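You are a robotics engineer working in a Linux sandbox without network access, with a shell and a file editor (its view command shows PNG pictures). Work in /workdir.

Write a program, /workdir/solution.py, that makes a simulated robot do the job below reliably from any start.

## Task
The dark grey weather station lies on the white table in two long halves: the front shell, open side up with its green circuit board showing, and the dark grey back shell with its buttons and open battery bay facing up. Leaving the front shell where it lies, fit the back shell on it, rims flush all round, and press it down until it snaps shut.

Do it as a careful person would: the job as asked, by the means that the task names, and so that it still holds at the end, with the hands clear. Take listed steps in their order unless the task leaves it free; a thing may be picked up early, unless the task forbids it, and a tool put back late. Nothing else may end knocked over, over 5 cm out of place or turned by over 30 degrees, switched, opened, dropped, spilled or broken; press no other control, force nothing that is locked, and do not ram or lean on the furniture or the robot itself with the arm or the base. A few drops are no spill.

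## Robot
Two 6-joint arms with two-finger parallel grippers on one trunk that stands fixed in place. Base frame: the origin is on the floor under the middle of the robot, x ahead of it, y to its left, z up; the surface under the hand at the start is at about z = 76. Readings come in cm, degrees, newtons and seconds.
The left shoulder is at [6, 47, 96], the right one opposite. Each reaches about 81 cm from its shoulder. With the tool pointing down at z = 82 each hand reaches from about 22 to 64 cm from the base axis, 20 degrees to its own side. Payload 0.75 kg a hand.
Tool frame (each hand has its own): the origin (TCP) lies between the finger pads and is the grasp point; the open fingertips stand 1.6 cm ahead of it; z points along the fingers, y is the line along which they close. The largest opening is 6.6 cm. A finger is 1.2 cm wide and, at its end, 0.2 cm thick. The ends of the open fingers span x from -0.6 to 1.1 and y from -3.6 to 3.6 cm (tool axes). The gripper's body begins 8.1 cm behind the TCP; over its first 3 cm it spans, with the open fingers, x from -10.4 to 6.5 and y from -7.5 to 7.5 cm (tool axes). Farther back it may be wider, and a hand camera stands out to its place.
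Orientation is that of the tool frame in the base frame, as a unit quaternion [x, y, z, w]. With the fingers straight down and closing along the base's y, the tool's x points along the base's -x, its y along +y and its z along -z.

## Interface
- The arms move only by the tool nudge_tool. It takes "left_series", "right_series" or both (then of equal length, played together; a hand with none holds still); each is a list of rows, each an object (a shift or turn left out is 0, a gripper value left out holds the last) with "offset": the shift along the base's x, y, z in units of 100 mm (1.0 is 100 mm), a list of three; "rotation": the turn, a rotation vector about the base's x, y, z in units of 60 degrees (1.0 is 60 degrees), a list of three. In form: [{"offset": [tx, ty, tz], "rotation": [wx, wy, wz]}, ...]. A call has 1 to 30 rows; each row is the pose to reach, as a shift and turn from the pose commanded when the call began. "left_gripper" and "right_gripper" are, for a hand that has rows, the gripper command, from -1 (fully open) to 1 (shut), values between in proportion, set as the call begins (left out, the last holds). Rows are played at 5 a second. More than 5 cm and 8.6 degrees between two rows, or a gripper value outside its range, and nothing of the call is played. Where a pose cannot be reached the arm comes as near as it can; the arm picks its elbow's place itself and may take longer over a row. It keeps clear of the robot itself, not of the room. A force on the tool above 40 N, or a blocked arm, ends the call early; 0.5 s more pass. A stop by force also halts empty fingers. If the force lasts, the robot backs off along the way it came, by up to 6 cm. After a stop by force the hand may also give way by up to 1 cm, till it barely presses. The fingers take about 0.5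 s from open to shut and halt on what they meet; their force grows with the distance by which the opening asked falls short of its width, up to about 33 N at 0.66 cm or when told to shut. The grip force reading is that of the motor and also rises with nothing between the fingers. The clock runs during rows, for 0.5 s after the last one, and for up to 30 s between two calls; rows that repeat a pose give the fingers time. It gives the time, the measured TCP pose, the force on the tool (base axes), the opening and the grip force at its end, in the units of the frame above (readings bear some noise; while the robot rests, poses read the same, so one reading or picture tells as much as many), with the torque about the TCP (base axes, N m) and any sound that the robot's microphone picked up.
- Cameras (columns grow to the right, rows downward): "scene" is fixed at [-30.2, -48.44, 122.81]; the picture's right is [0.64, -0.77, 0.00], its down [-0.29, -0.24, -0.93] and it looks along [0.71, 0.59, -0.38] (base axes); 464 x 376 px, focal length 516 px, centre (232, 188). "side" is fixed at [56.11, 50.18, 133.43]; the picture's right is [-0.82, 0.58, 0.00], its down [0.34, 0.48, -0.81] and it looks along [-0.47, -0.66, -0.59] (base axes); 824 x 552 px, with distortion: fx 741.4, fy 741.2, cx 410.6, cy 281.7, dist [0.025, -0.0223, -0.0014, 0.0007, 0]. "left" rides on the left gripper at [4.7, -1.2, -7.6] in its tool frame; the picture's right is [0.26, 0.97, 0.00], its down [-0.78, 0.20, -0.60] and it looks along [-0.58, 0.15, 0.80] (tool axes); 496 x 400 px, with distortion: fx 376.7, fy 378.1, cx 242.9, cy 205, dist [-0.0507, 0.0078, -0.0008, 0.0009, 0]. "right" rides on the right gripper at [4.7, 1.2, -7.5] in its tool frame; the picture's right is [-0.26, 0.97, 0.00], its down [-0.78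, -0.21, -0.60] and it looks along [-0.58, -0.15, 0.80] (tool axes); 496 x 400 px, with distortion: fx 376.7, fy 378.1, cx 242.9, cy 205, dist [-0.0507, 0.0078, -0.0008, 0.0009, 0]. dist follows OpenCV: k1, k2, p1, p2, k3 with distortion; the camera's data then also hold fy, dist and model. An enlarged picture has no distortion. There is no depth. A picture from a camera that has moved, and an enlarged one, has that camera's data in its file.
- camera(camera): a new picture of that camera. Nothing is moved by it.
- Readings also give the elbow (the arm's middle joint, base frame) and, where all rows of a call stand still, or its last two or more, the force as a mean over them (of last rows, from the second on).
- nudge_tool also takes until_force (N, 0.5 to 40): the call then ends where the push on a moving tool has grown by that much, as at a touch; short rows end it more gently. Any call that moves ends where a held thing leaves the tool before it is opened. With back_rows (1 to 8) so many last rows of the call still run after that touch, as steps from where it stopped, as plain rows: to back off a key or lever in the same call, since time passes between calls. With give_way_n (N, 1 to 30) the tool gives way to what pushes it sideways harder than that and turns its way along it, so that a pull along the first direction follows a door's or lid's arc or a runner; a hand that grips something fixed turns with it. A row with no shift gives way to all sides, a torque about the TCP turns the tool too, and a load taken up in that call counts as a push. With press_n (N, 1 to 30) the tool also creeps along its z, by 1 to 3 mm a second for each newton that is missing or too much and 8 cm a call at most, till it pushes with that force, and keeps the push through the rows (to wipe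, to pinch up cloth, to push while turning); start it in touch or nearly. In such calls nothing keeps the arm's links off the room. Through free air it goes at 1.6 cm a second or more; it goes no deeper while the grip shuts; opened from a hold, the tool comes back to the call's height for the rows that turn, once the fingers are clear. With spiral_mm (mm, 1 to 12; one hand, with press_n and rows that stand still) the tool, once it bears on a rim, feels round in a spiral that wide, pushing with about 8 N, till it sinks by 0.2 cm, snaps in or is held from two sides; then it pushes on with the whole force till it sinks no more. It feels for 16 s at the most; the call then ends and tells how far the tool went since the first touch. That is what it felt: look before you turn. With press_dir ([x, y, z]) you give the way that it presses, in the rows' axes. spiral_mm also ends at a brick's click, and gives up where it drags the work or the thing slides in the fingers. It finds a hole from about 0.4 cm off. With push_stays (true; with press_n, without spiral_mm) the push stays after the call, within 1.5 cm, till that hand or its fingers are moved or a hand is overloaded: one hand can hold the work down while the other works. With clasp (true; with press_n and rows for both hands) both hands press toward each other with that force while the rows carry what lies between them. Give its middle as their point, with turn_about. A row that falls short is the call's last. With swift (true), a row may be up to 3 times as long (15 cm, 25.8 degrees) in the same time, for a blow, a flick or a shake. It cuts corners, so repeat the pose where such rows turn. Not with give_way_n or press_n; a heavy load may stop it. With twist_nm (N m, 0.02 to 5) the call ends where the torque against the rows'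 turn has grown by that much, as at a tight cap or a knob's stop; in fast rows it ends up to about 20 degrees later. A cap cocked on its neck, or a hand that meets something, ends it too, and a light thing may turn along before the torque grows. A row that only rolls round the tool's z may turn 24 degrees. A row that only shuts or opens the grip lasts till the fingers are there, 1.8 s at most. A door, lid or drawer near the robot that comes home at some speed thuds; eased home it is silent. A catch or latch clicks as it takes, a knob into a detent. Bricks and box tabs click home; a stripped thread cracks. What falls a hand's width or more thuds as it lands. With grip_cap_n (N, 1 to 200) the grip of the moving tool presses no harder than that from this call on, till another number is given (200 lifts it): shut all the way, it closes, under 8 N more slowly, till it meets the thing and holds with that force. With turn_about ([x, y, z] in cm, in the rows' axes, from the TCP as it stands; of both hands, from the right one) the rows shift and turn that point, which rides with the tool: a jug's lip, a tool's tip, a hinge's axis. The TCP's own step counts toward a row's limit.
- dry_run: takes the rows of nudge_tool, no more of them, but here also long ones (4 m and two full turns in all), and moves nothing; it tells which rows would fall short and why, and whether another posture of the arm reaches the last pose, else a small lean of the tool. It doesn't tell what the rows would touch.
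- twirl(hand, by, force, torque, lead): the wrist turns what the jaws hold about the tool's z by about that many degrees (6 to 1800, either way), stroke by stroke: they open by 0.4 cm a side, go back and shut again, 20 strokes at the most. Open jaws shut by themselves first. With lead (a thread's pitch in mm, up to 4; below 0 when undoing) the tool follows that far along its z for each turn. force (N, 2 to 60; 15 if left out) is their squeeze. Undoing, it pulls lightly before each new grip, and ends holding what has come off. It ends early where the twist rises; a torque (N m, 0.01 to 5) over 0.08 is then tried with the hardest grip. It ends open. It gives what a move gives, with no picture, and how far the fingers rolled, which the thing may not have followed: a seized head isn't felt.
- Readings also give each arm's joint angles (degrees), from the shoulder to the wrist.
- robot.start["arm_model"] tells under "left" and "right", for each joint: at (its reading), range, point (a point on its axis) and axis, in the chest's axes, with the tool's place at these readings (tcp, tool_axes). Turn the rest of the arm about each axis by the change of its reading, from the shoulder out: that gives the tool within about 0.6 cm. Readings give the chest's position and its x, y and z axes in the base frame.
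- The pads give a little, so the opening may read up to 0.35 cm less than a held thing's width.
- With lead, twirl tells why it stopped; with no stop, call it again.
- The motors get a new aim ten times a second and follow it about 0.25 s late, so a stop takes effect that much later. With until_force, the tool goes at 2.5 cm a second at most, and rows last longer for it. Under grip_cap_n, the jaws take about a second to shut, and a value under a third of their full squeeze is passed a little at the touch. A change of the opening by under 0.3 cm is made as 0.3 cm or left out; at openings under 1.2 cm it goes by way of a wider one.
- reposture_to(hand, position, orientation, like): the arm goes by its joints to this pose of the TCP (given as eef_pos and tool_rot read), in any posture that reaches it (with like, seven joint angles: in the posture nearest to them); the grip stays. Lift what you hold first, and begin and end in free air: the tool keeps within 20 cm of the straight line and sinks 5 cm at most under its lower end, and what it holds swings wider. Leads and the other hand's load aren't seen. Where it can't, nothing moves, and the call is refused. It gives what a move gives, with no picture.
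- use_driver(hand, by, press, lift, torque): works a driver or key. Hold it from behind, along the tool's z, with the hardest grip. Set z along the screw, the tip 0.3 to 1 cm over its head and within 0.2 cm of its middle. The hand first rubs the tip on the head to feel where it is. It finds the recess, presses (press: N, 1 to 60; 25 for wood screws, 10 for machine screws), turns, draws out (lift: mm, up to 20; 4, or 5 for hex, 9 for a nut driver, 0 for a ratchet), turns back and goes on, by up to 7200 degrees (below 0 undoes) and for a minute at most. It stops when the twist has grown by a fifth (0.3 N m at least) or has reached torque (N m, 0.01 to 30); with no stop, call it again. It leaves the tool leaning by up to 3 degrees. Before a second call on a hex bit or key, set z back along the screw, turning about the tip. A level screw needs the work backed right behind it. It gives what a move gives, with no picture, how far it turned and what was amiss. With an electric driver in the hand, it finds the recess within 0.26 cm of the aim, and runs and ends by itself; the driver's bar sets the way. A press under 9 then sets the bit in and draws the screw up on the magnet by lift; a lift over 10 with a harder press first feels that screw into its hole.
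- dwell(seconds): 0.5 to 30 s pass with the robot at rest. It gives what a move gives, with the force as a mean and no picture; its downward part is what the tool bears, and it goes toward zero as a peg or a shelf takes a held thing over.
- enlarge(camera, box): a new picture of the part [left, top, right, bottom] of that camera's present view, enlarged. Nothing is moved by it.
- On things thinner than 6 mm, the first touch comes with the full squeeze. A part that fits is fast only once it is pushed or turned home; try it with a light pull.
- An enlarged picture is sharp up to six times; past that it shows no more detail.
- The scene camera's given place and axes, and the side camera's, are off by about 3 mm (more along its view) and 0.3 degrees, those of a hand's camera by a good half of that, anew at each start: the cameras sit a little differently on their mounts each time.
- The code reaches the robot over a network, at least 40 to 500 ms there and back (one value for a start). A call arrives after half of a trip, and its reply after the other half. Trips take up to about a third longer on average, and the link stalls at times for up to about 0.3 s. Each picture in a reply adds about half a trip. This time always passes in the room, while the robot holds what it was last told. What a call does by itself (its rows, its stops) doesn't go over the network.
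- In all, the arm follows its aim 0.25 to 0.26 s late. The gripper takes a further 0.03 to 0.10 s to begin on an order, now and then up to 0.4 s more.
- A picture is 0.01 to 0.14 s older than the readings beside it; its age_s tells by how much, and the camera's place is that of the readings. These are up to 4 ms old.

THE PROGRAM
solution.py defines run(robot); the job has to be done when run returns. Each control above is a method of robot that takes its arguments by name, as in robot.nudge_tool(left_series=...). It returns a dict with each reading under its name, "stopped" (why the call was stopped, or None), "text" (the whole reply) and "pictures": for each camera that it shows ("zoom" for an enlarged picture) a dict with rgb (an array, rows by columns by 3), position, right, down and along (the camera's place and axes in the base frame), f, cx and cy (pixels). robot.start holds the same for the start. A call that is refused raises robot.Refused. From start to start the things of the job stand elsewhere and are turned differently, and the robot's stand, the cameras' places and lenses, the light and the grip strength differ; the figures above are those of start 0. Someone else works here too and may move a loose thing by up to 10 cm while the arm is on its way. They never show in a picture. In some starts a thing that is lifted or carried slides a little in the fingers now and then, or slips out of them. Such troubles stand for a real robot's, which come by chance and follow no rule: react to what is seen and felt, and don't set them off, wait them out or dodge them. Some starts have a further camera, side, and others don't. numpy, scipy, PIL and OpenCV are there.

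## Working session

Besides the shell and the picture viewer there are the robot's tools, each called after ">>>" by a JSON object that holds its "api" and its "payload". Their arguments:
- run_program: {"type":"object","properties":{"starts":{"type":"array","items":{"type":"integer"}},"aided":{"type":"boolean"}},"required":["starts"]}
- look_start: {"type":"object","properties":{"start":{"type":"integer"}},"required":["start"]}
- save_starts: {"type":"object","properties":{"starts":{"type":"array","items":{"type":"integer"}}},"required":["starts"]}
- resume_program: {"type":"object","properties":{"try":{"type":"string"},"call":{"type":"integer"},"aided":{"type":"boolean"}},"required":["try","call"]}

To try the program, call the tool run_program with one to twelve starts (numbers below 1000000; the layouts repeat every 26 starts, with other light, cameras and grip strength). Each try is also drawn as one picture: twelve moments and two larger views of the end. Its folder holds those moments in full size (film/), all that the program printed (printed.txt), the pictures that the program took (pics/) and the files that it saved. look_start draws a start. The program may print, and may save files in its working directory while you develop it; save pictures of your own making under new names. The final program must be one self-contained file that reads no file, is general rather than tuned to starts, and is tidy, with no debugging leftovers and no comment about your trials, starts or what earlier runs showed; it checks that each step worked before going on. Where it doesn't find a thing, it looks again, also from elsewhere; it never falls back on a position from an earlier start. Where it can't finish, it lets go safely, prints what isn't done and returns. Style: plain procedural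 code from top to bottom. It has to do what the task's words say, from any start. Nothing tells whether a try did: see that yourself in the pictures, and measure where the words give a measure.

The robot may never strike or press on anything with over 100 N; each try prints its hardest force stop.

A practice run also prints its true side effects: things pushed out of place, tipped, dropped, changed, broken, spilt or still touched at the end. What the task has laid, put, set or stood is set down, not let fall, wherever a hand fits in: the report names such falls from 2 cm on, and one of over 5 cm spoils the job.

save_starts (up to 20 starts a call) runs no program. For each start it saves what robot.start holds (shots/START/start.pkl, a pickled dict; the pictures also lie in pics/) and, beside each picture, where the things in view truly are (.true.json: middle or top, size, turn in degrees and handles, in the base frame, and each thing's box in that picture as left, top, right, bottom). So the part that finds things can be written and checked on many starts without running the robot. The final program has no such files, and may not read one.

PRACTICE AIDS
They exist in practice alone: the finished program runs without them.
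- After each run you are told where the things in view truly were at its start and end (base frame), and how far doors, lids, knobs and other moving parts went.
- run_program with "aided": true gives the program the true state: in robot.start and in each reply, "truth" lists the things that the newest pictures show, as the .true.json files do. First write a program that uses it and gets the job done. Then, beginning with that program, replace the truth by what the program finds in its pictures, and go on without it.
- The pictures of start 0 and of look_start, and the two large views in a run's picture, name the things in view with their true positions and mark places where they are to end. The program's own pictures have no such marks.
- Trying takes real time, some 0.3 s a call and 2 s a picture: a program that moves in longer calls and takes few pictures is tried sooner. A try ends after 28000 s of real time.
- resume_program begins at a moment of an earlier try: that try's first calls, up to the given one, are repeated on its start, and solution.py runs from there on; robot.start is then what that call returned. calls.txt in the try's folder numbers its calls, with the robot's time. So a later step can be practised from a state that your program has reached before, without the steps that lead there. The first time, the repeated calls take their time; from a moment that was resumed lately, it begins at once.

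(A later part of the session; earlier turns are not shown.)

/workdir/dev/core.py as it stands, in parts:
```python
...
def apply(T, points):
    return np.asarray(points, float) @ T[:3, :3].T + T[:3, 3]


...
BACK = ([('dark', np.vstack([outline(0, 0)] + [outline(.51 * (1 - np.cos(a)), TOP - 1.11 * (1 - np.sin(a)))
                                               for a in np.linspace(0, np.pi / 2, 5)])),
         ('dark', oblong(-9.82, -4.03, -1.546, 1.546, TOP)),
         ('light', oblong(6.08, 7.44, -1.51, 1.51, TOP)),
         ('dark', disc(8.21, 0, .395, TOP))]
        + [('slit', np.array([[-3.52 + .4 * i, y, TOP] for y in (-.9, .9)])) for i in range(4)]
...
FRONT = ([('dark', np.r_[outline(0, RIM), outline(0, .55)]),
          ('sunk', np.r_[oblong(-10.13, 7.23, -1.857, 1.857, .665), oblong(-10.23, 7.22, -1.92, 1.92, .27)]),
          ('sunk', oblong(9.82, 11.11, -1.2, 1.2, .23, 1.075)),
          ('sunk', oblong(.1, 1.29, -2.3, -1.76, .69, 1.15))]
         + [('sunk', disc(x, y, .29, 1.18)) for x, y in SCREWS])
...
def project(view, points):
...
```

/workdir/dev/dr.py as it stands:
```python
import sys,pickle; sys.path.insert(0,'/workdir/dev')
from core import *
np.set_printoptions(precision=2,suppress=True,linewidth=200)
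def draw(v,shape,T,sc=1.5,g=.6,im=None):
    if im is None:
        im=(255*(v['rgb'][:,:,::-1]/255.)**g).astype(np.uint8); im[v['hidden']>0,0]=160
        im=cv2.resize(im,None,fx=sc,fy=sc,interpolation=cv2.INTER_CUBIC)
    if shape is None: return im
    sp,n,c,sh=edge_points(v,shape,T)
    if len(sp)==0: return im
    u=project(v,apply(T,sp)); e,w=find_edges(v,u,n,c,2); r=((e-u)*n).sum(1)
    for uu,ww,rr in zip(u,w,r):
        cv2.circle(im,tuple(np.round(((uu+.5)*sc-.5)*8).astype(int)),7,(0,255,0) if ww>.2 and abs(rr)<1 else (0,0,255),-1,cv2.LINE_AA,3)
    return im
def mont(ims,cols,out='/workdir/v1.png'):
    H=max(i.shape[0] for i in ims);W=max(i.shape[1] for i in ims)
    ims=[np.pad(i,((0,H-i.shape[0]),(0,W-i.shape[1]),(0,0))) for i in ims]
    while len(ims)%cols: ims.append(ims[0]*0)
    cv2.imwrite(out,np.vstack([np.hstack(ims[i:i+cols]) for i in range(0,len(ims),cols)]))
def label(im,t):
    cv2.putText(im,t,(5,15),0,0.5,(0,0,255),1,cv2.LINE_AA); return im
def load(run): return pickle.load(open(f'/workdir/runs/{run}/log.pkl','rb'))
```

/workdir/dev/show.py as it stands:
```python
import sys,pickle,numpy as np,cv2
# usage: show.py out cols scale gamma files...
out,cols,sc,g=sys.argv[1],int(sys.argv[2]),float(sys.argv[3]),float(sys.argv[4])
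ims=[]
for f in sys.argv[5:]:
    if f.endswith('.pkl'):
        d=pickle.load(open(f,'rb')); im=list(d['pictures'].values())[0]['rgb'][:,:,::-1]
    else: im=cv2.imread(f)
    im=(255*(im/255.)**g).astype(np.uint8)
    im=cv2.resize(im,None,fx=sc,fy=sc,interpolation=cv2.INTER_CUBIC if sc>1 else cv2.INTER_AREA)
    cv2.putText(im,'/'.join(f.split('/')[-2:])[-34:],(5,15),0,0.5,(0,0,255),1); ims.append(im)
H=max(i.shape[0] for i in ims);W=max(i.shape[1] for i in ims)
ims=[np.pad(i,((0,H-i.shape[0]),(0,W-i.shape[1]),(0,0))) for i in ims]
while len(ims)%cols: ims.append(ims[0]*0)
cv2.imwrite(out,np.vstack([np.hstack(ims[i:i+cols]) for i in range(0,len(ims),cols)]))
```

```bash
cd /workdir/dev; head -16 ../runs/014_start9/printed.txt; python - <<'EOF'
from dr import *
log=load('014_start9'); n=-1
for a,k in log:
    if a[0]=='_fit': n+=1
    if a[0] in('_seen','TRY',' down',' more',' open','front') and n<62: print(n,a[0],*[np.round(x,2) for x in a[1:]])
EOF
cd ..; python dev/show.py v2.png 3 .66 0.6 $(ls runs/014_start9/pics/*zoom.png | head -6)
```

```text
front 0.81 1.0 [35.78, -12.17, 75.98] -90.8
held 1.64 0.92 [-0.12, 0.01, -0.07, -0.17, -0.04, 0.6]
arrive 0.76 [-16.0, 0.78, 2.88, -0.91, -1.91, 0.17]
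front 0.84 0.79 [-0.01, -0.01, -0.01, -0.06, 0.08, -0.01]
TRY 0 0 0 13 [0.15, -0.12, 0.84, -0.46, -1.6, 0.23]
 down 0.7 [-0.67, 0.08, -0.24, 0.27, 0.67, 0.46]
 more 0.7 [-0.7, 0.12, -0.26, 0.38, 0.66, 0.38]
 open 0.64 [0.17, -0.08, 0.76, -2.56, -1.77, -0.12]
front 0.85 0.75 [-0.73, -0.53, -0.02, -0.16, -0.14, -0.03]
TRY 0 0.12 0 1 [0.04, 0.1, 0.66, -0.4, -0.48, -0.09]
 down 0.77 [0.11, 0.28, 0.58, 0.61, -0.81, -0.18]
 more 0.78 [0.27, 0.34, 0.58, 0.53, -0.79, -0.17]
 open 0.77 [0.28, 0.37, 0.57, 0.77, -0.86, -0.28]
front 0.84 0.8 [0.51, 0.74, 0.03, -0.12, 0.07, 0.15]
TRY 0 -0.22 0 13 [0.15, -0.13, 0.78, -0.12, -0.2, -0.07]
 down 0.86 [0.12, 0.02, 0.16, -0.29, -0.19, 0.34]
0 front 0.81 1.0 [ 35.78 -12.17  75.98] -90.8
8 front 0.84 0.79 [-0.01 -0.01 -0.01 -0.06  0.08 -0.01]
9 _seen 0.81 [ 0.26 -0.64  2.08  0.62 -0.79 -0.55]
10 _seen 0.82 [-0.1  -0.21  0.39 -1.62  0.73 -0.19]
11 _seen 0.83 [ 0.13  0.12  0.1  -0.29 -0.01  0.02]
12 _seen 0.81 [ 0.04  0.13  0.11  0.04 -0.1   0.12]
13 _seen 0.83 [-0.28 -0.21  0.22 -0.46  0.42  0.06]
14 _seen 0.85 [-0.18 -0.18  0.47  0.03  0.61 -0.09]
15 _seen 0.86 [ 0.52 -0.02  1.15  0.21 -0.83 -0.27]
16 _seen 0.8 [ 0.4  -0.04  0.88 -1.29 -0.91 -0.02]
17 _seen 0.63 [ 0.46  0.08  1.18 -2.68 -2.07 -0.39]
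18 _seen 0.65 [ 0.27  0.11  1.23  3.15 -2.34  0.18]
19 _seen 0.71 [ 0.09 -0.12  1.08 -2.09 -1.43  0.83]
20 _seen 0.63 [-0.13  0.04  0.89 -1.97 -1.66 -0.19]
21 _seen 0.63 [-0.2   0.06  0.85 -0.62 -1.42 -0.25]
22 _seen 0.67 [ 0.11 -0.02  1.02  1.09 -1.43 -0.01]
23 _seen 0.67 [ 0.15 -0.12  0.84 -0.46 -1.6   0.23]
23 TRY 0 0 0 13 [ 0.15 -0.12  0.84 -0.46 -1.6   0.23]
24  down 0.7 [-0.67  0.08 -0.24  0.27  0.67  0.46]
25  more 0.7 [-0.7   0.12 -0.26  0.38  0.66  0.38]
26  open 0.64 [ 0.17 -0.08  0.76 -2.56 -1.77 -0.12]
28 _seen 0.68 [-0.26 -0.06  1.75 -1.86  0.22 -0.69]
29 _seen 0.76 [-15.28   0.28   3.48   3.23  -0.01   0.78]
30 front 0.85 0.75 [-0.73 -0.53 -0.02 -0.16 -0.14 -0.03]
31 _seen 0.69 [ 0.38 -0.38  1.03  1.7  -1.35 -0.31]
32 _seen 0.77 [ 0.09 -0.1   0.8   0.95 -0.32  0.1 ]
33 _seen 0.77 [ 0.04  0.1   0.66 -0.4  -0.48 -0.09]
33 TRY 0 0.12 0 1 [ 0.04  0.1   0.66 -0.4  -0.48 -0.09]
34  down 0.77 [ 0.11  0.28  0.58  0.61 -0.81 -0.18]
35  more 0.78 [ 0.27  0.34  0.58  0.53 -0.79 -0.17]
36  open 0.77 [ 0.28  0.37  0.57  0.77 -0.86 -0.28]
38 _seen 0.82 [-0.21  0.2   1.06 -1.24  0.7   0.32]
39 _seen 0.8 [-14.79  -0.25   4.09   0.83  -0.71   0.36]
40 front 0.84 0.8 [ 0.51  0.74  0.03 -0.12  0.07  0.15]
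41 _seen 0.86 [-0.43  0.1   0.15 -0.15  0.15 -0.39]
42 _seen 0.87 [-0.1  -0.26  0.14 -0.11  0.07  0.32]
43 _seen 0.85 [ 0.08 -0.35  0.13  0.15  0.1   0.27]
44 _seen 0.83 [ 0.04 -0.4   0.45 -0.28  0.27  0.28]
45 _seen 0.85 [-0.06 -0.24  0.34 -0.06  0.12  0.33]
46 _seen 0.85 [-0.02 -0.15  0.56 -0.03  0.15  0.16]
47 _seen 0.83 [ 0.11 -0.09  0.66  0.16 -0.21  0.13]
48 _seen 0.85 [-0.15 -0.31  0.48 -0.2   0.39 -0.25]
49 _seen 0.83 [ 0.02 -0.24  0.38  0.08 -0.42 -0.12]
50 _seen 0.84 [ 0.2  -0.25  0.73 -0.08 -0.26 -0.21]
51 _seen 0.83 [ 0.12 -0.37  0.68 -0.26 -0.09 -0.18]
52 _seen 0.85 [-0.18 -0.11  0.44  0.31  0.18  0.26]
53 _seen 0.85 [-0.24 -0.27  0.39 -0.13  0.18  0.21]
54 _seen 0.84 [ 0.03 -0.44  0.64  0.18  0.03 -0.11]
55 _seen 0.84 [ 0.15 -0.13  0.78 -0.12 -0.2  -0.07]
55 TRY 0 -0.22 0 13 [ 0.15 -0.13  0.78 -0.12 -0.2  -0.07]
56  down 0.86 [ 0.12  0.02  0.16 -0.29 -0.19  0.34]
57  more 0.84 [ 0.13  0.02  0.17 -0.49 -0.22  0.33]
58  open 0.85 [ 0.11 -0.03  0.17  0.31 -1.01  1.23]
60 _seen 0.84 [ 0.1  -0.    1.97  0.06 -0.8   0.37]
61 _seen 0.74 [-15.04   0.13   2.8    1.12  -0.38   0.48]
```

View /workdir/v2.png

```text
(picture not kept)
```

```bash
cd /workdir/dev; cat > fitz.py <<'EOF'
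from dr import *
# fitz.py run cols scale indices : cropped around the shape
log=load(sys.argv[1]); F=[a for a,k in log if a[0]=='_fit']; sc=float(sys.argv[3]); ims=[]
for i in map(int,sys.argv[4:]):
    a=F[i]; sh=BACK if a[2]=='back' else FRONT; im=draw(a[1],sh,a[3],sc)
    u=project(a[1],apply(a[3],sh[0][1]))*sc; lo=np.maximum(u.min(0)-30,0).astype(int); hi=(u.max(0)+30).astype(int)
    ims.append(label(im[lo[1]:hi[1],lo[0]:hi[0]].copy(),f'{i} {a[2]} {a[4]:.2f}'))
mont(ims,int(sys.argv[2]))
EOF
python fitz.py 014_start9 4 2.8 0 12 20 46
```

```text
(no output)
```

View /workdir/v1.png

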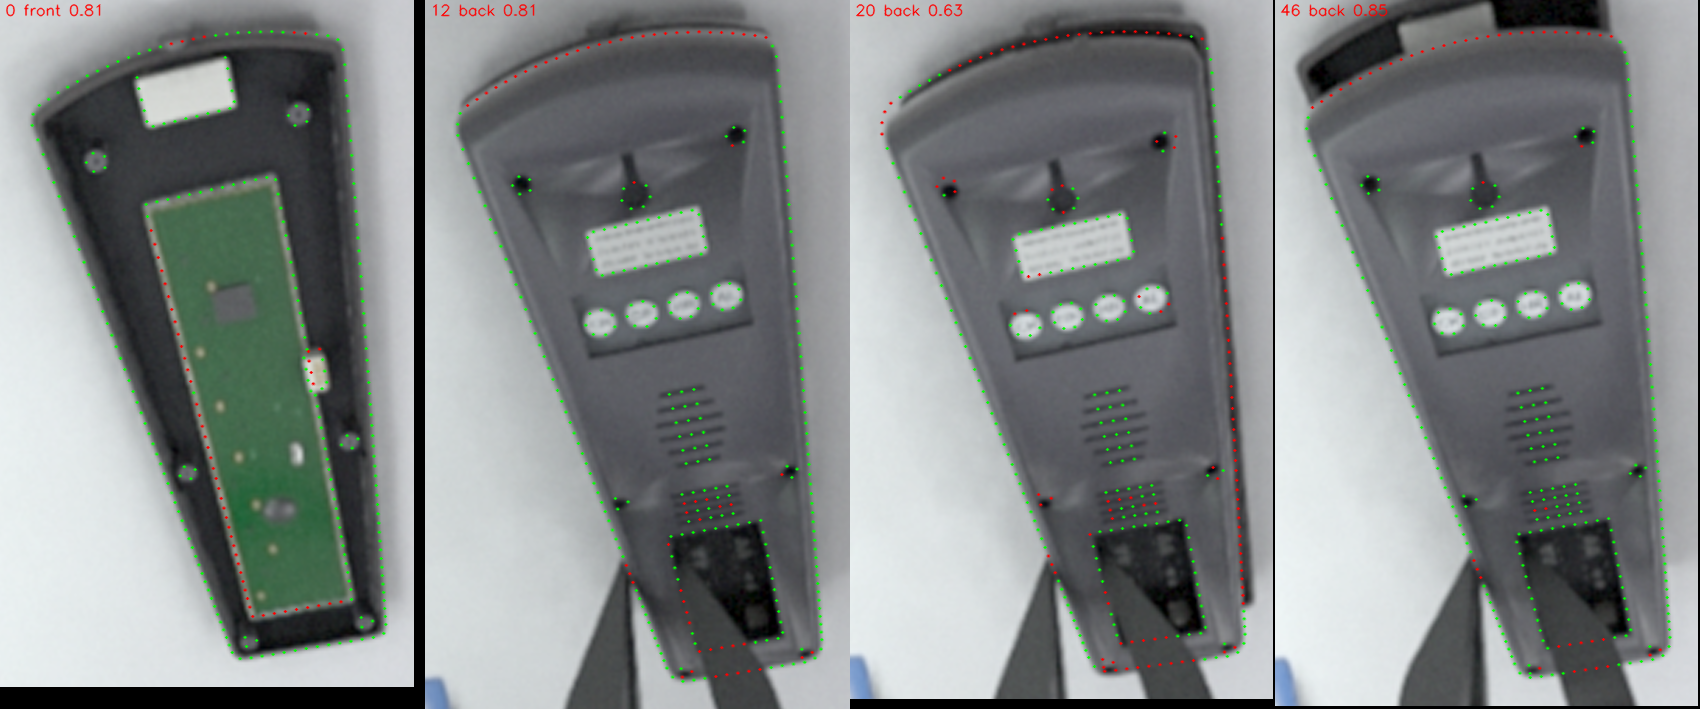

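```bash
cd /workdir; cat dev/core.py
```

```text
import cv2
import numpy as np
from scipy.spatial.transform import Rotation
import pickle, time  #D

TABLE = 76.0
DOWN = np.diag([-1.0, 1.0, -1.0])
JOINTS = [0, 1, 3, 4, 5, 6]
SLACK = np.array([0.2, 1.2, 0.35, 0.2, 0.4, 0.3])
RIM = 1.19
TOP = 1.91
inv = np.linalg.inv
LOG = []  #D
def note(*a, **k):  #D
    LOG.append((a, k))  #D
    if a and isinstance(a[0], str) and not a[0].startswith('_'): print(*[np.round(x, 2).tolist() if isinstance(x, (np.ndarray, float)) else x for x in a])  #D
def dump(): pickle.dump(LOG, open('log.pkl', 'wb'))  #D


# ---------------------------------------------------------------- geometry

def turn(x=0.0, y=0.0, z=0.0):
    return Rotation.from_rotvec([x, y, z], degrees=True).as_matrix()


def frame(R=np.eye(3), p=(0, 0, 0)):
    T = np.eye(4)
    T[:3, :3], T[:3, 3] = R, p
    return T


def apply(T, points):
    return np.asarray(points, float) @ T[:3, :3].T + T[:3, 3]


def gap(A, B):
    """Shift (cm) and turn (degrees) that lead from pose A to pose B."""
    return np.r_[B[:3, 3] - A[:3, 3], Rotation.from_matrix(B[:3, :3] @ A[:3, :3].T).as_rotvec(degrees=True)]


def moved(T, d):
    """Pose T after the shift and turn d."""
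    return frame(turn(*d[3:]) @ T[:3, :3], T[:3, 3] + d[:3])


def raised(T, height):
    return frame(p=(0, 0, height)) @ T


def heading(T):
    return np.degrees(np.arctan2(T[1, 0], T[0, 0]))


# ---------------------------------------------------------------- shapes

def oblong(x0, x1, y0, y1, *heights):
    return np.array([[x, y, z] for z in heights for x in (x0, x1) for y in (y0, y1)], float)


def disc(x, y, r, *heights):
    return np.array([[x + r * np.cos(a), y + r * np.sin(a), z] for z in heights for a in np.arange(12) * np.pi / 6])


def outline(inset, z):
    a, b, t = np.radians([180, 157, 135, 114, 94]), np.radians([94, 70, 47, 24]), np.array([.8, .6, .4, .2, 0])
    half = np.r_[np.c_[-11.337 + .413 * np.cos(a), 2.495 + .413 * np.sin(a)],
                 np.c_[10.7 + .248 * np.cos(b), 3.97 + .248 * np.sin(b)],
                 np.c_[11.75 - .823 * t ** 2, 4.071 * t]]
    half = np.c_[half[:, 0] - inset * np.sign(half[:, 0]), half[:, 1] * (1 - inset / np.where(half[:, 0] < 0, 2.9, 4.2))]
    ring = np.r_[half, half[-2::-1] * [1, -1]]
    return np.c_[ring, np.full(len(ring), z)]


SCREWS = [(x, side * y) for x, y in ((-10.83, 2.18), (-2.21, 2.70), (9.22, 2.81)) for side in (-1, 1)]
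BACK = ([('dark', np.vstack([outline(0, 0)] + [outline(.51 * (1 - np.cos(a)), TOP - 1.11 * (1 - np.sin(a)))
                                               for a in np.linspace(0, np.pi / 2, 5)])),
         ('dark', oblong(-9.82, -4.03, -1.546, 1.546, TOP)),
         ('light', oblong(6.08, 7.44, -1.51, 1.51, TOP)),
         ('dark', disc(8.21, 0, .395, TOP))]
        + [('slit', np.array([[-3.52 + .4 * i, y, TOP] for y in (-.9, .9)])) for i in range(4)]
        + [('slit', np.array([[-1.1 + .55 * i, y, TOP] for y in (-.55, .55)])) for i in range(6)]
        + [('dark', disc(x, y, .26, TOP)) for x, y in SCREWS]
        + [('light', disc(4.5, y, .425, 1.75, 1.82)) for y in (-1.8, -.6, .6, 1.8)])
FRONT = ([('dark', np.r_[outline(0, RIM), outline(0, .55)]),
          ('sunk', np.r_[oblong(-10.13, 7.23, -1.857, 1.857, .665), oblong(-10.23, 7.22, -1.92, 1.92, .27)]),
          ('sunk', oblong(9.82, 11.11, -1.2, 1.2, .23, 1.075)),
          ('sunk', oblong(.1, 1.29, -2.3, -1.76, .69, 1.15))]
         + [('sunk', disc(x, y, .29, 1.18)) for x, y in SCREWS])


WAIST = [[-1.566, .38, -2.4], [1.606, 1.956, -2.4], [1.606, 0, -2.4]]
FINGERTIP = np.array(WAIST + [[-.168, 0, 1.557], [.827, 0, 1.557], [.827, .178, 1.557]])
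KNUCKLE = np.array(WAIST + [[2.1, 1.5, -3.4], [2.1, 5, -3.4], [-2.2, 1, -6], [2.1, 1, -6], [2.1, 5, -6], [-2.2, 5, -6]])


def fingers(width, parts=(FINGERTIP, KNUCKLE)):
    return [('finger', (part + [0, width / 2, 0]) * [1, side, 1]) for part in parts for side in (1, -1)]


# ---------------------------------------------------------------- fitting a shape to a picture

def view_of(picture):
    axes = Rotation.from_matrix(np.array([picture['right'], picture['down'], picture['along']], float).T).as_matrix()
    gray = cv2.cvtColor(np.ascontiguousarray(picture['rgb']), cv2.COLOR_RGB2GRAY).astype(np.float32)
    return dict(pose=frame(axes, picture['position']), gray=cv2.GaussianBlur(gray, (0, 0), 0.7),
                hidden=np.zeros(gray.shape, np.uint8), dist=np.array(picture.get('dist', np.zeros(5)), float),
                rgb=picture['rgb'],  #D
                focal=np.array([picture['f'], picture.get('fy', picture['f'])]),
                centre=np.array([picture['cx'], picture['cy']]) - 0.5)


def project(view, points):
    depth = np.maximum(points[..., 2], 0.5)
    x, y = points[..., 0] / depth, points[..., 1] / depth
    k1, k2, p1, p2, k3 = view['dist']
    r2 = np.minimum(x * x + y * y, 1.5)
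    k = 1 + r2 * (k1 + r2 * (k2 + r2 * k3))
    return np.stack([x * k + 2 * p1 * x * y + p2 * (r2 + 2 * x * x),
                     y * k + p1 * (r2 + 2 * y * y) + 2 * p2 * x * y], -1) * view['focal'] + view['centre']


def sample(image, pixels, outside=0):
    return cv2.remap(image, pixels.astype(np.float32), None, cv2.INTER_LINEAR, borderValue=outside)


def hide(view, shape, T, margin):
    for _, points in shape:
        hull = cv2.convexHull(np.clip(project(view, apply(T, points)), -5000, 5000).astype(np.int32))
        cv2.fillConvexPoly(view['hidden'], hull, 255)
        cv2.polylines(view['hidden'], [hull], True, 255, 2 * margin)


def edge_points(view, shape, T):
    """Points on the edges that the shape shows in pose T, their normals in the picture and their contrast."""
    eye, rows = inv(T)[:3, 3], []
    for kind, points in shape:
        pixels = project(view, apply(T, points))
        a = np.array([0]) if kind == 'slit' else cv2.convexHull(pixels.astype(np.float32), returnPoints=False).ravel()
        b = np.array([1]) if kind == 'slit' else np.roll(a, -1)
        along = pixels[b] - pixels[a]
        length = np.hypot(*along.T) + 1e-9
        ends = np.r_[0, np.cumsum(length)]
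        count = int(np.clip(ends[-1] / 4, 2, 400))
        at = (np.arange(count) + .5) * ends[-1] / count
        side = np.searchsorted(ends, at) - 1
        share = ((at - ends[side]) / length[side])[:, None]
        spots = points[a[side]] * (1 - share) + points[b[side]] * share
        normals = along[side, ::-1] * [1, -1] / length[side, None]
        row = np.c_[spots, normals, np.full(count, {'dark': 1, 'finger': 1, 'slit': 0}.get(kind, -1))]
        if kind == 'finger':
            row = row[spots[:, 2] > -1.5]
        if kind == 'sunk':
            x, y, _ = (spots + (RIM + .2 - spots[:, 2:]) / (eye[2] - spots[:, 2:]) * (eye - spots)).T
            row = row[(np.abs(y) < 3.4 + 0.062 * x) & (np.abs(x) < 11.4)]
        rows.append(row)
    rows = np.vstack(rows)
    pixels = project(view, apply(T, rows[:, :3]))
    inside = (pixels > 4).all(1) & (pixels < np.array(view['gray'].shape[::-1]) - 5).all(1)
    shown = inside & (sample(view['hidden'], pixels[None])[0] == 0)
    return rows[shown, :3], rows[shown, 3:5], rows[shown, 5:], shown.mean()


def find_edges(view, pixels, normals, contrast, reach):
    """The nearest fitting edge along each normal, and how clear it is."""
    steps = np.arange(-2 * reach - 2, 2 * reach + 3) / 2
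    line = pixels[:, None] + steps[:, None] * normals[:, None]
    gray = sum(sample(view['gray'], line + k * normals[:, None, ::-1] * [1, -1], np.nan) for k in (-1, 0, 1)) / 3
    slope = np.nan_to_num(np.where(contrast == 0, gray[:, 4:] + gray[:, :-4] - 2 * gray[:, 2:-2],
                                   (gray[:, 3:-1] - gray[:, 1:-3]) * contrast))
    before, here, after, steps = slope[:, :-2], slope[:, 1:-1], slope[:, 2:], steps[3:-3]
    merit = (here >= after) * (here > before) * np.sqrt(np.maximum(here, 0)) * np.exp(-0.5 * (steps / reach) ** 2)
    best = np.arange(len(merit)), merit.argmax(1)
    shift = steps[best[1]] + 0.25 * (before - after)[best] / np.minimum((before - 2 * here + after)[best], -1e-6)
    weight = (merit[best] > 0) * np.clip((here[best] - 2) / 8, 0, 1)
    return pixels + np.where(weight > 0, shift, 0)[:, None] * normals, weight


def fit(view, shape, T, reaches, freedom=(1, 1, 1, .05, .05, .05)):
    """Pull the pose T (camera axes) onto the picture's edges. Gives the pose, the share of edges met and the share in view."""
    for reach in reaches:
        spots, normals, contrast, shown = edge_points(view, shape, T)
        if len(spots) < 20:
            return T, 0.0, 0.0
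        edges, weight = find_edges(view, project(view, apply(T, spots)), normals, contrast, reach)
        for tolerance, power in ((.5, 1), (.5, 1), (.2, 1), (.2, 2)):
            points, scaled = apply(T, spots), normals * view['focal']
            miss = ((edges - project(view, points)) * normals).sum(1)
            pull = np.c_[scaled, -(scaled * points[:, :2]).sum(1) / points[:, 2]] / points[:, 2:] @ T[:3, :3]
            J = np.c_[pull, np.cross(spots, pull)]
            trust = weight / (1 + (miss / (reach * tolerance)) ** 2) ** power
            d = np.linalg.solve(J.T * trust @ J + np.diag((reach / np.array(freedom)) ** 2), J.T @ (trust * miss))
            T = T @ frame(turn(*np.degrees(d[3:])), d[:3])
    miss = ((edges - project(view, apply(T, spots))) * normals).sum(1)
    return T, np.mean((weight > 0.2) & (np.abs(miss) < 1)), shown


# ---------------------------------------------------------------- arms

def reading(reply, hand):
    return frame(Rotation.from_quat(reply[hand + '_tool_rot']).as_matrix(), reply[hand + '_eef_pos'])


def new_arm(robot, hand):
    start, model = robot.start, robot.start['arm_model'][hand]
    chest = frame(np.array(start['chest axes']).T, start['chest position'])
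    axes = np.array(model['axis'])[JOINTS] @ chest[:3, :3].T
    arm = dict(robot=robot, hand=hand, at=np.array(model['at'])[JOINTS], range=np.array(model['range'])[JOINTS],
               points=apply(chest, np.array(model['point'])[JOINTS]), axes=axes / np.linalg.norm(axes, axis=1)[:, None],
               tool=chest @ frame(Rotation.from_matrix(np.array(model['tool_axes']).T).as_matrix(), model['tcp']),
               aim=reading(start, hand), twist=np.eye(3), shift=np.zeros(3), lag=np.array([-SLACK, SLACK]) / 2,
               mount=inv(reading(start, hand)) @ view_of(start['pictures'][hand])['pose'])
    arm['given mount'] = arm['mount']
    take_readings(arm, start)
    return arm


def take_readings(arm, reply):
    hand = arm['hand']
    arm.update(read=reading(reply, hand), joints=np.array(reply[hand + '_joint angles'])[JOINTS],
               width=reply[hand + '_grip_width'], force=np.array(reply[hand + '_force']))


def forward(arm, joints):
    """Tool pose at these joint angles, and its change per degree of each joint."""
    T, points, axes = np.eye(4), [], []
    for point, axis, angle in zip(arm['points'], arm['axes'], joints - arm['at']):
        points.append(apply(T, point))
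        axes.append(T[:3, :3] @ axis)
        R = turn(*axis * angle)
        T = T @ frame(R, point - R @ point)
    T = T @ arm['tool']
    return T, np.r_[np.radians(np.cross(axes, T[:3, 3] - np.array(points))).T, np.array(axes).T]


def solve(arm, T, near=None):
    """Joint angles for the tool pose T, or None if it is out of reach."""
    joints = arm['joints'] if near is None else near
    for _ in range(60):
        pose, J = forward(arm, joints)
        error = gap(pose, T)
        if np.abs(error).max() < 1e-3:
            return joints
        d = np.linalg.solve(J.T @ J + 1e-4 * np.eye(6), J.T @ error)
        joints = np.clip(joints + d * min(1, 15 / np.abs(d).max()), *arm['range'].T)
    return None


def play(arm, poses, grip=None, **options):
    hand = arm['hand']
    steps = [gap(arm['aim'], T) for T in poses]
    options[hand + '_series'] = [dict(offset=(d[:3] / 10).tolist(), rotation=(d[3:] / 60).tolist()) for d in steps]
    if grip is not None:
        options[hand + '_gripper'] = grip
    reply = arm['robot'].nudge_tool(**options)
    arm['aim'] = poses[-1]
    take_readings(arm, reply)
    note('_play', hand, poses, grip, {k: v for k, v in reply.items() if k != 'pictures'})  #D
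    if reply['stopped']: note('STOP', hand, reply['stopped'])  #D
    return reply


def travel(arm, T, pace=2.5, **options):
    """Straight to the aim T."""
    start = arm['aim']
    d = gap(start, T)
    count = int(np.ceil(max(np.linalg.norm(d[:3]) / pace, np.linalg.norm(d[3:]) / (2.8 * pace), 1)))
    poses = [moved(start, d * i / count) for i in range(1, count + 1)] + [T]
    for i in range(0, len(poses), 30):
        reply = play(arm, poses[i:i + 30], **options)
    return reply


def glide(arm, T, pace=2.0, gain=1.0, **options):
    """Bring the reading straight to T. Each joint's aim leads by the lag that it last showed in that direction."""
    d = gap(arm['read'], T)
    count = int(np.ceil(max(np.linalg.norm(d[:3]) / pace, np.linalg.norm(d[3:]) / (2.5 * pace), 2)))
    path = [solve(arm, arm['read'])]
    for i in range(1, count + 1):
        path.append(solve(arm, moved(arm['read'], gain * d * i / count), path[-1]))
    lead, aims = solve(arm, arm['aim']) - path[0], []
    for before, after in zip(path, path[1:]):
        way = np.sign(after - before) * (np.abs(after - before) > 0.06 / count)
        lead = np.where(way == 0, lead, np.where(way > 0, arm['lag'][1], arm['lag'][0]))
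        aims += [after + lead] if aims else [before + lead, after + lead]
    poses = [forward(arm, joints)[0] for joints in aims + aims[-1:]]
    for i in range(0, len(poses), 30):
        reply = play(arm, poses[i:i + 30], **options)
    reached = solve(arm, arm['read'])
    lag, went = aims[-1] - reached, reached - path[0]
    side = (way > 0).astype(int)
    surprise = (lag - arm['lag'][side, range(6)]) * (way != 0)
    own_side = side == np.array([[0], [1]])
    arm['lag'] += surprise * (np.where(own_side, 1, 0.6) if count > 3 else np.where(own_side, 0.6, 0.2))
    note('_glide', path[-1] - path[0], went, lag, arm['lag'].copy(), gap(arm['read'], T))  #D
    return reply


def true_pose(arm):
    return frame(arm['twist'] @ arm['read'][:3, :3], arm['read'][:3, 3] + arm['shift'])


def as_read(arm, T):
    return frame(arm['twist'].T @ T[:3, :3], T[:3, 3] - arm['shift'])


def look(arm):
    view = view_of(arm['robot'].camera(camera=arm['hand'])['pictures'][arm['hand']])
    hand = view['pose'] @ inv(arm['given mount'])
    arm['read'][:3, :3], arm['shift'] = hand[:3, :3], hand[:3, 3] - arm['read'][:3, 3]
    view['pose'] = true_pose(arm) @ arm['mount']
    hide(view, fingers(arm['width']), inv(arm['mount']), 5)
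    return view


def around(T, spread):
    offsets = [(x, y, 0) for x in range(-spread, spread + 1) for y in range(-spread, spread + 1)]
    return [T @ frame(p=offset) for offset in sorted(offsets, key=np.linalg.norm)]


def locate(view, shape, guesses):
    """The best fit of the shape from these guesses: its pose, the share of its edges met and the share in view."""
    best = np.eye(4), -1, 0
    for guess in guesses:
        start = inv(view['pose']) @ guess
        scale = view['focal'][0] / max(start[2, 3], 5)
        reaches = [max(2, round(scale * r)) for r in (1.1, .8, .5, .3)] + [3, 2]
        best = max(best, fit(view, shape, start, reaches), key=lambda found: found[1])
        if best[1] > 0.88:
            break
    T, score, shown = fit(view, shape, best[0], (3, 2, 2))
    note('_fit', view, 'back' if shape is BACK else 'front', T, score, shown, guesses)  #D
    return view['pose'] @ T, score, shown


def level(arm, T, normal):
    """Take the tilt of a shell that lies on the table as the hand's own error. Gives the shell's pose without it."""
    fix = Rotation.align_vectors([[0, 0, 1]], [T[:3, :3] @ normal])[0].as_matrix()
    arm['twist'] = fix @ arm['twist']
    tcp = true_pose(arm)[:3, 3]
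    return frame(fix, tcp - fix @ tcp) @ T


def check_mount(arm, view):
    T, score, _ = fit(dict(view, hidden=0 * view['hidden']), fingers(arm['width'], [FINGERTIP]), inv(arm['mount']), (14, 10, 6, 4, 3, 2, 2), (.3, .3, .3, 1e-5, 1e-5, 1e-5))
    note('_mount', arm['hand'], score, inv(T)[:3, 3])  #D
    if score > arm.get('mount score', 0.8):
        arm['mount'], arm['mount score'] = inv(T), score


def grip_pose(lean, x, y, z, back=0.0):
    """Tool pose in the shell's axes with the fingertips' lower corner at x, y, z, drawn back along the fingers."""
    R = turn(y=-lean) @ DOWN
    return frame(R, [x, y, z] - R @ [0.827, 0, 1.557 + back])
```

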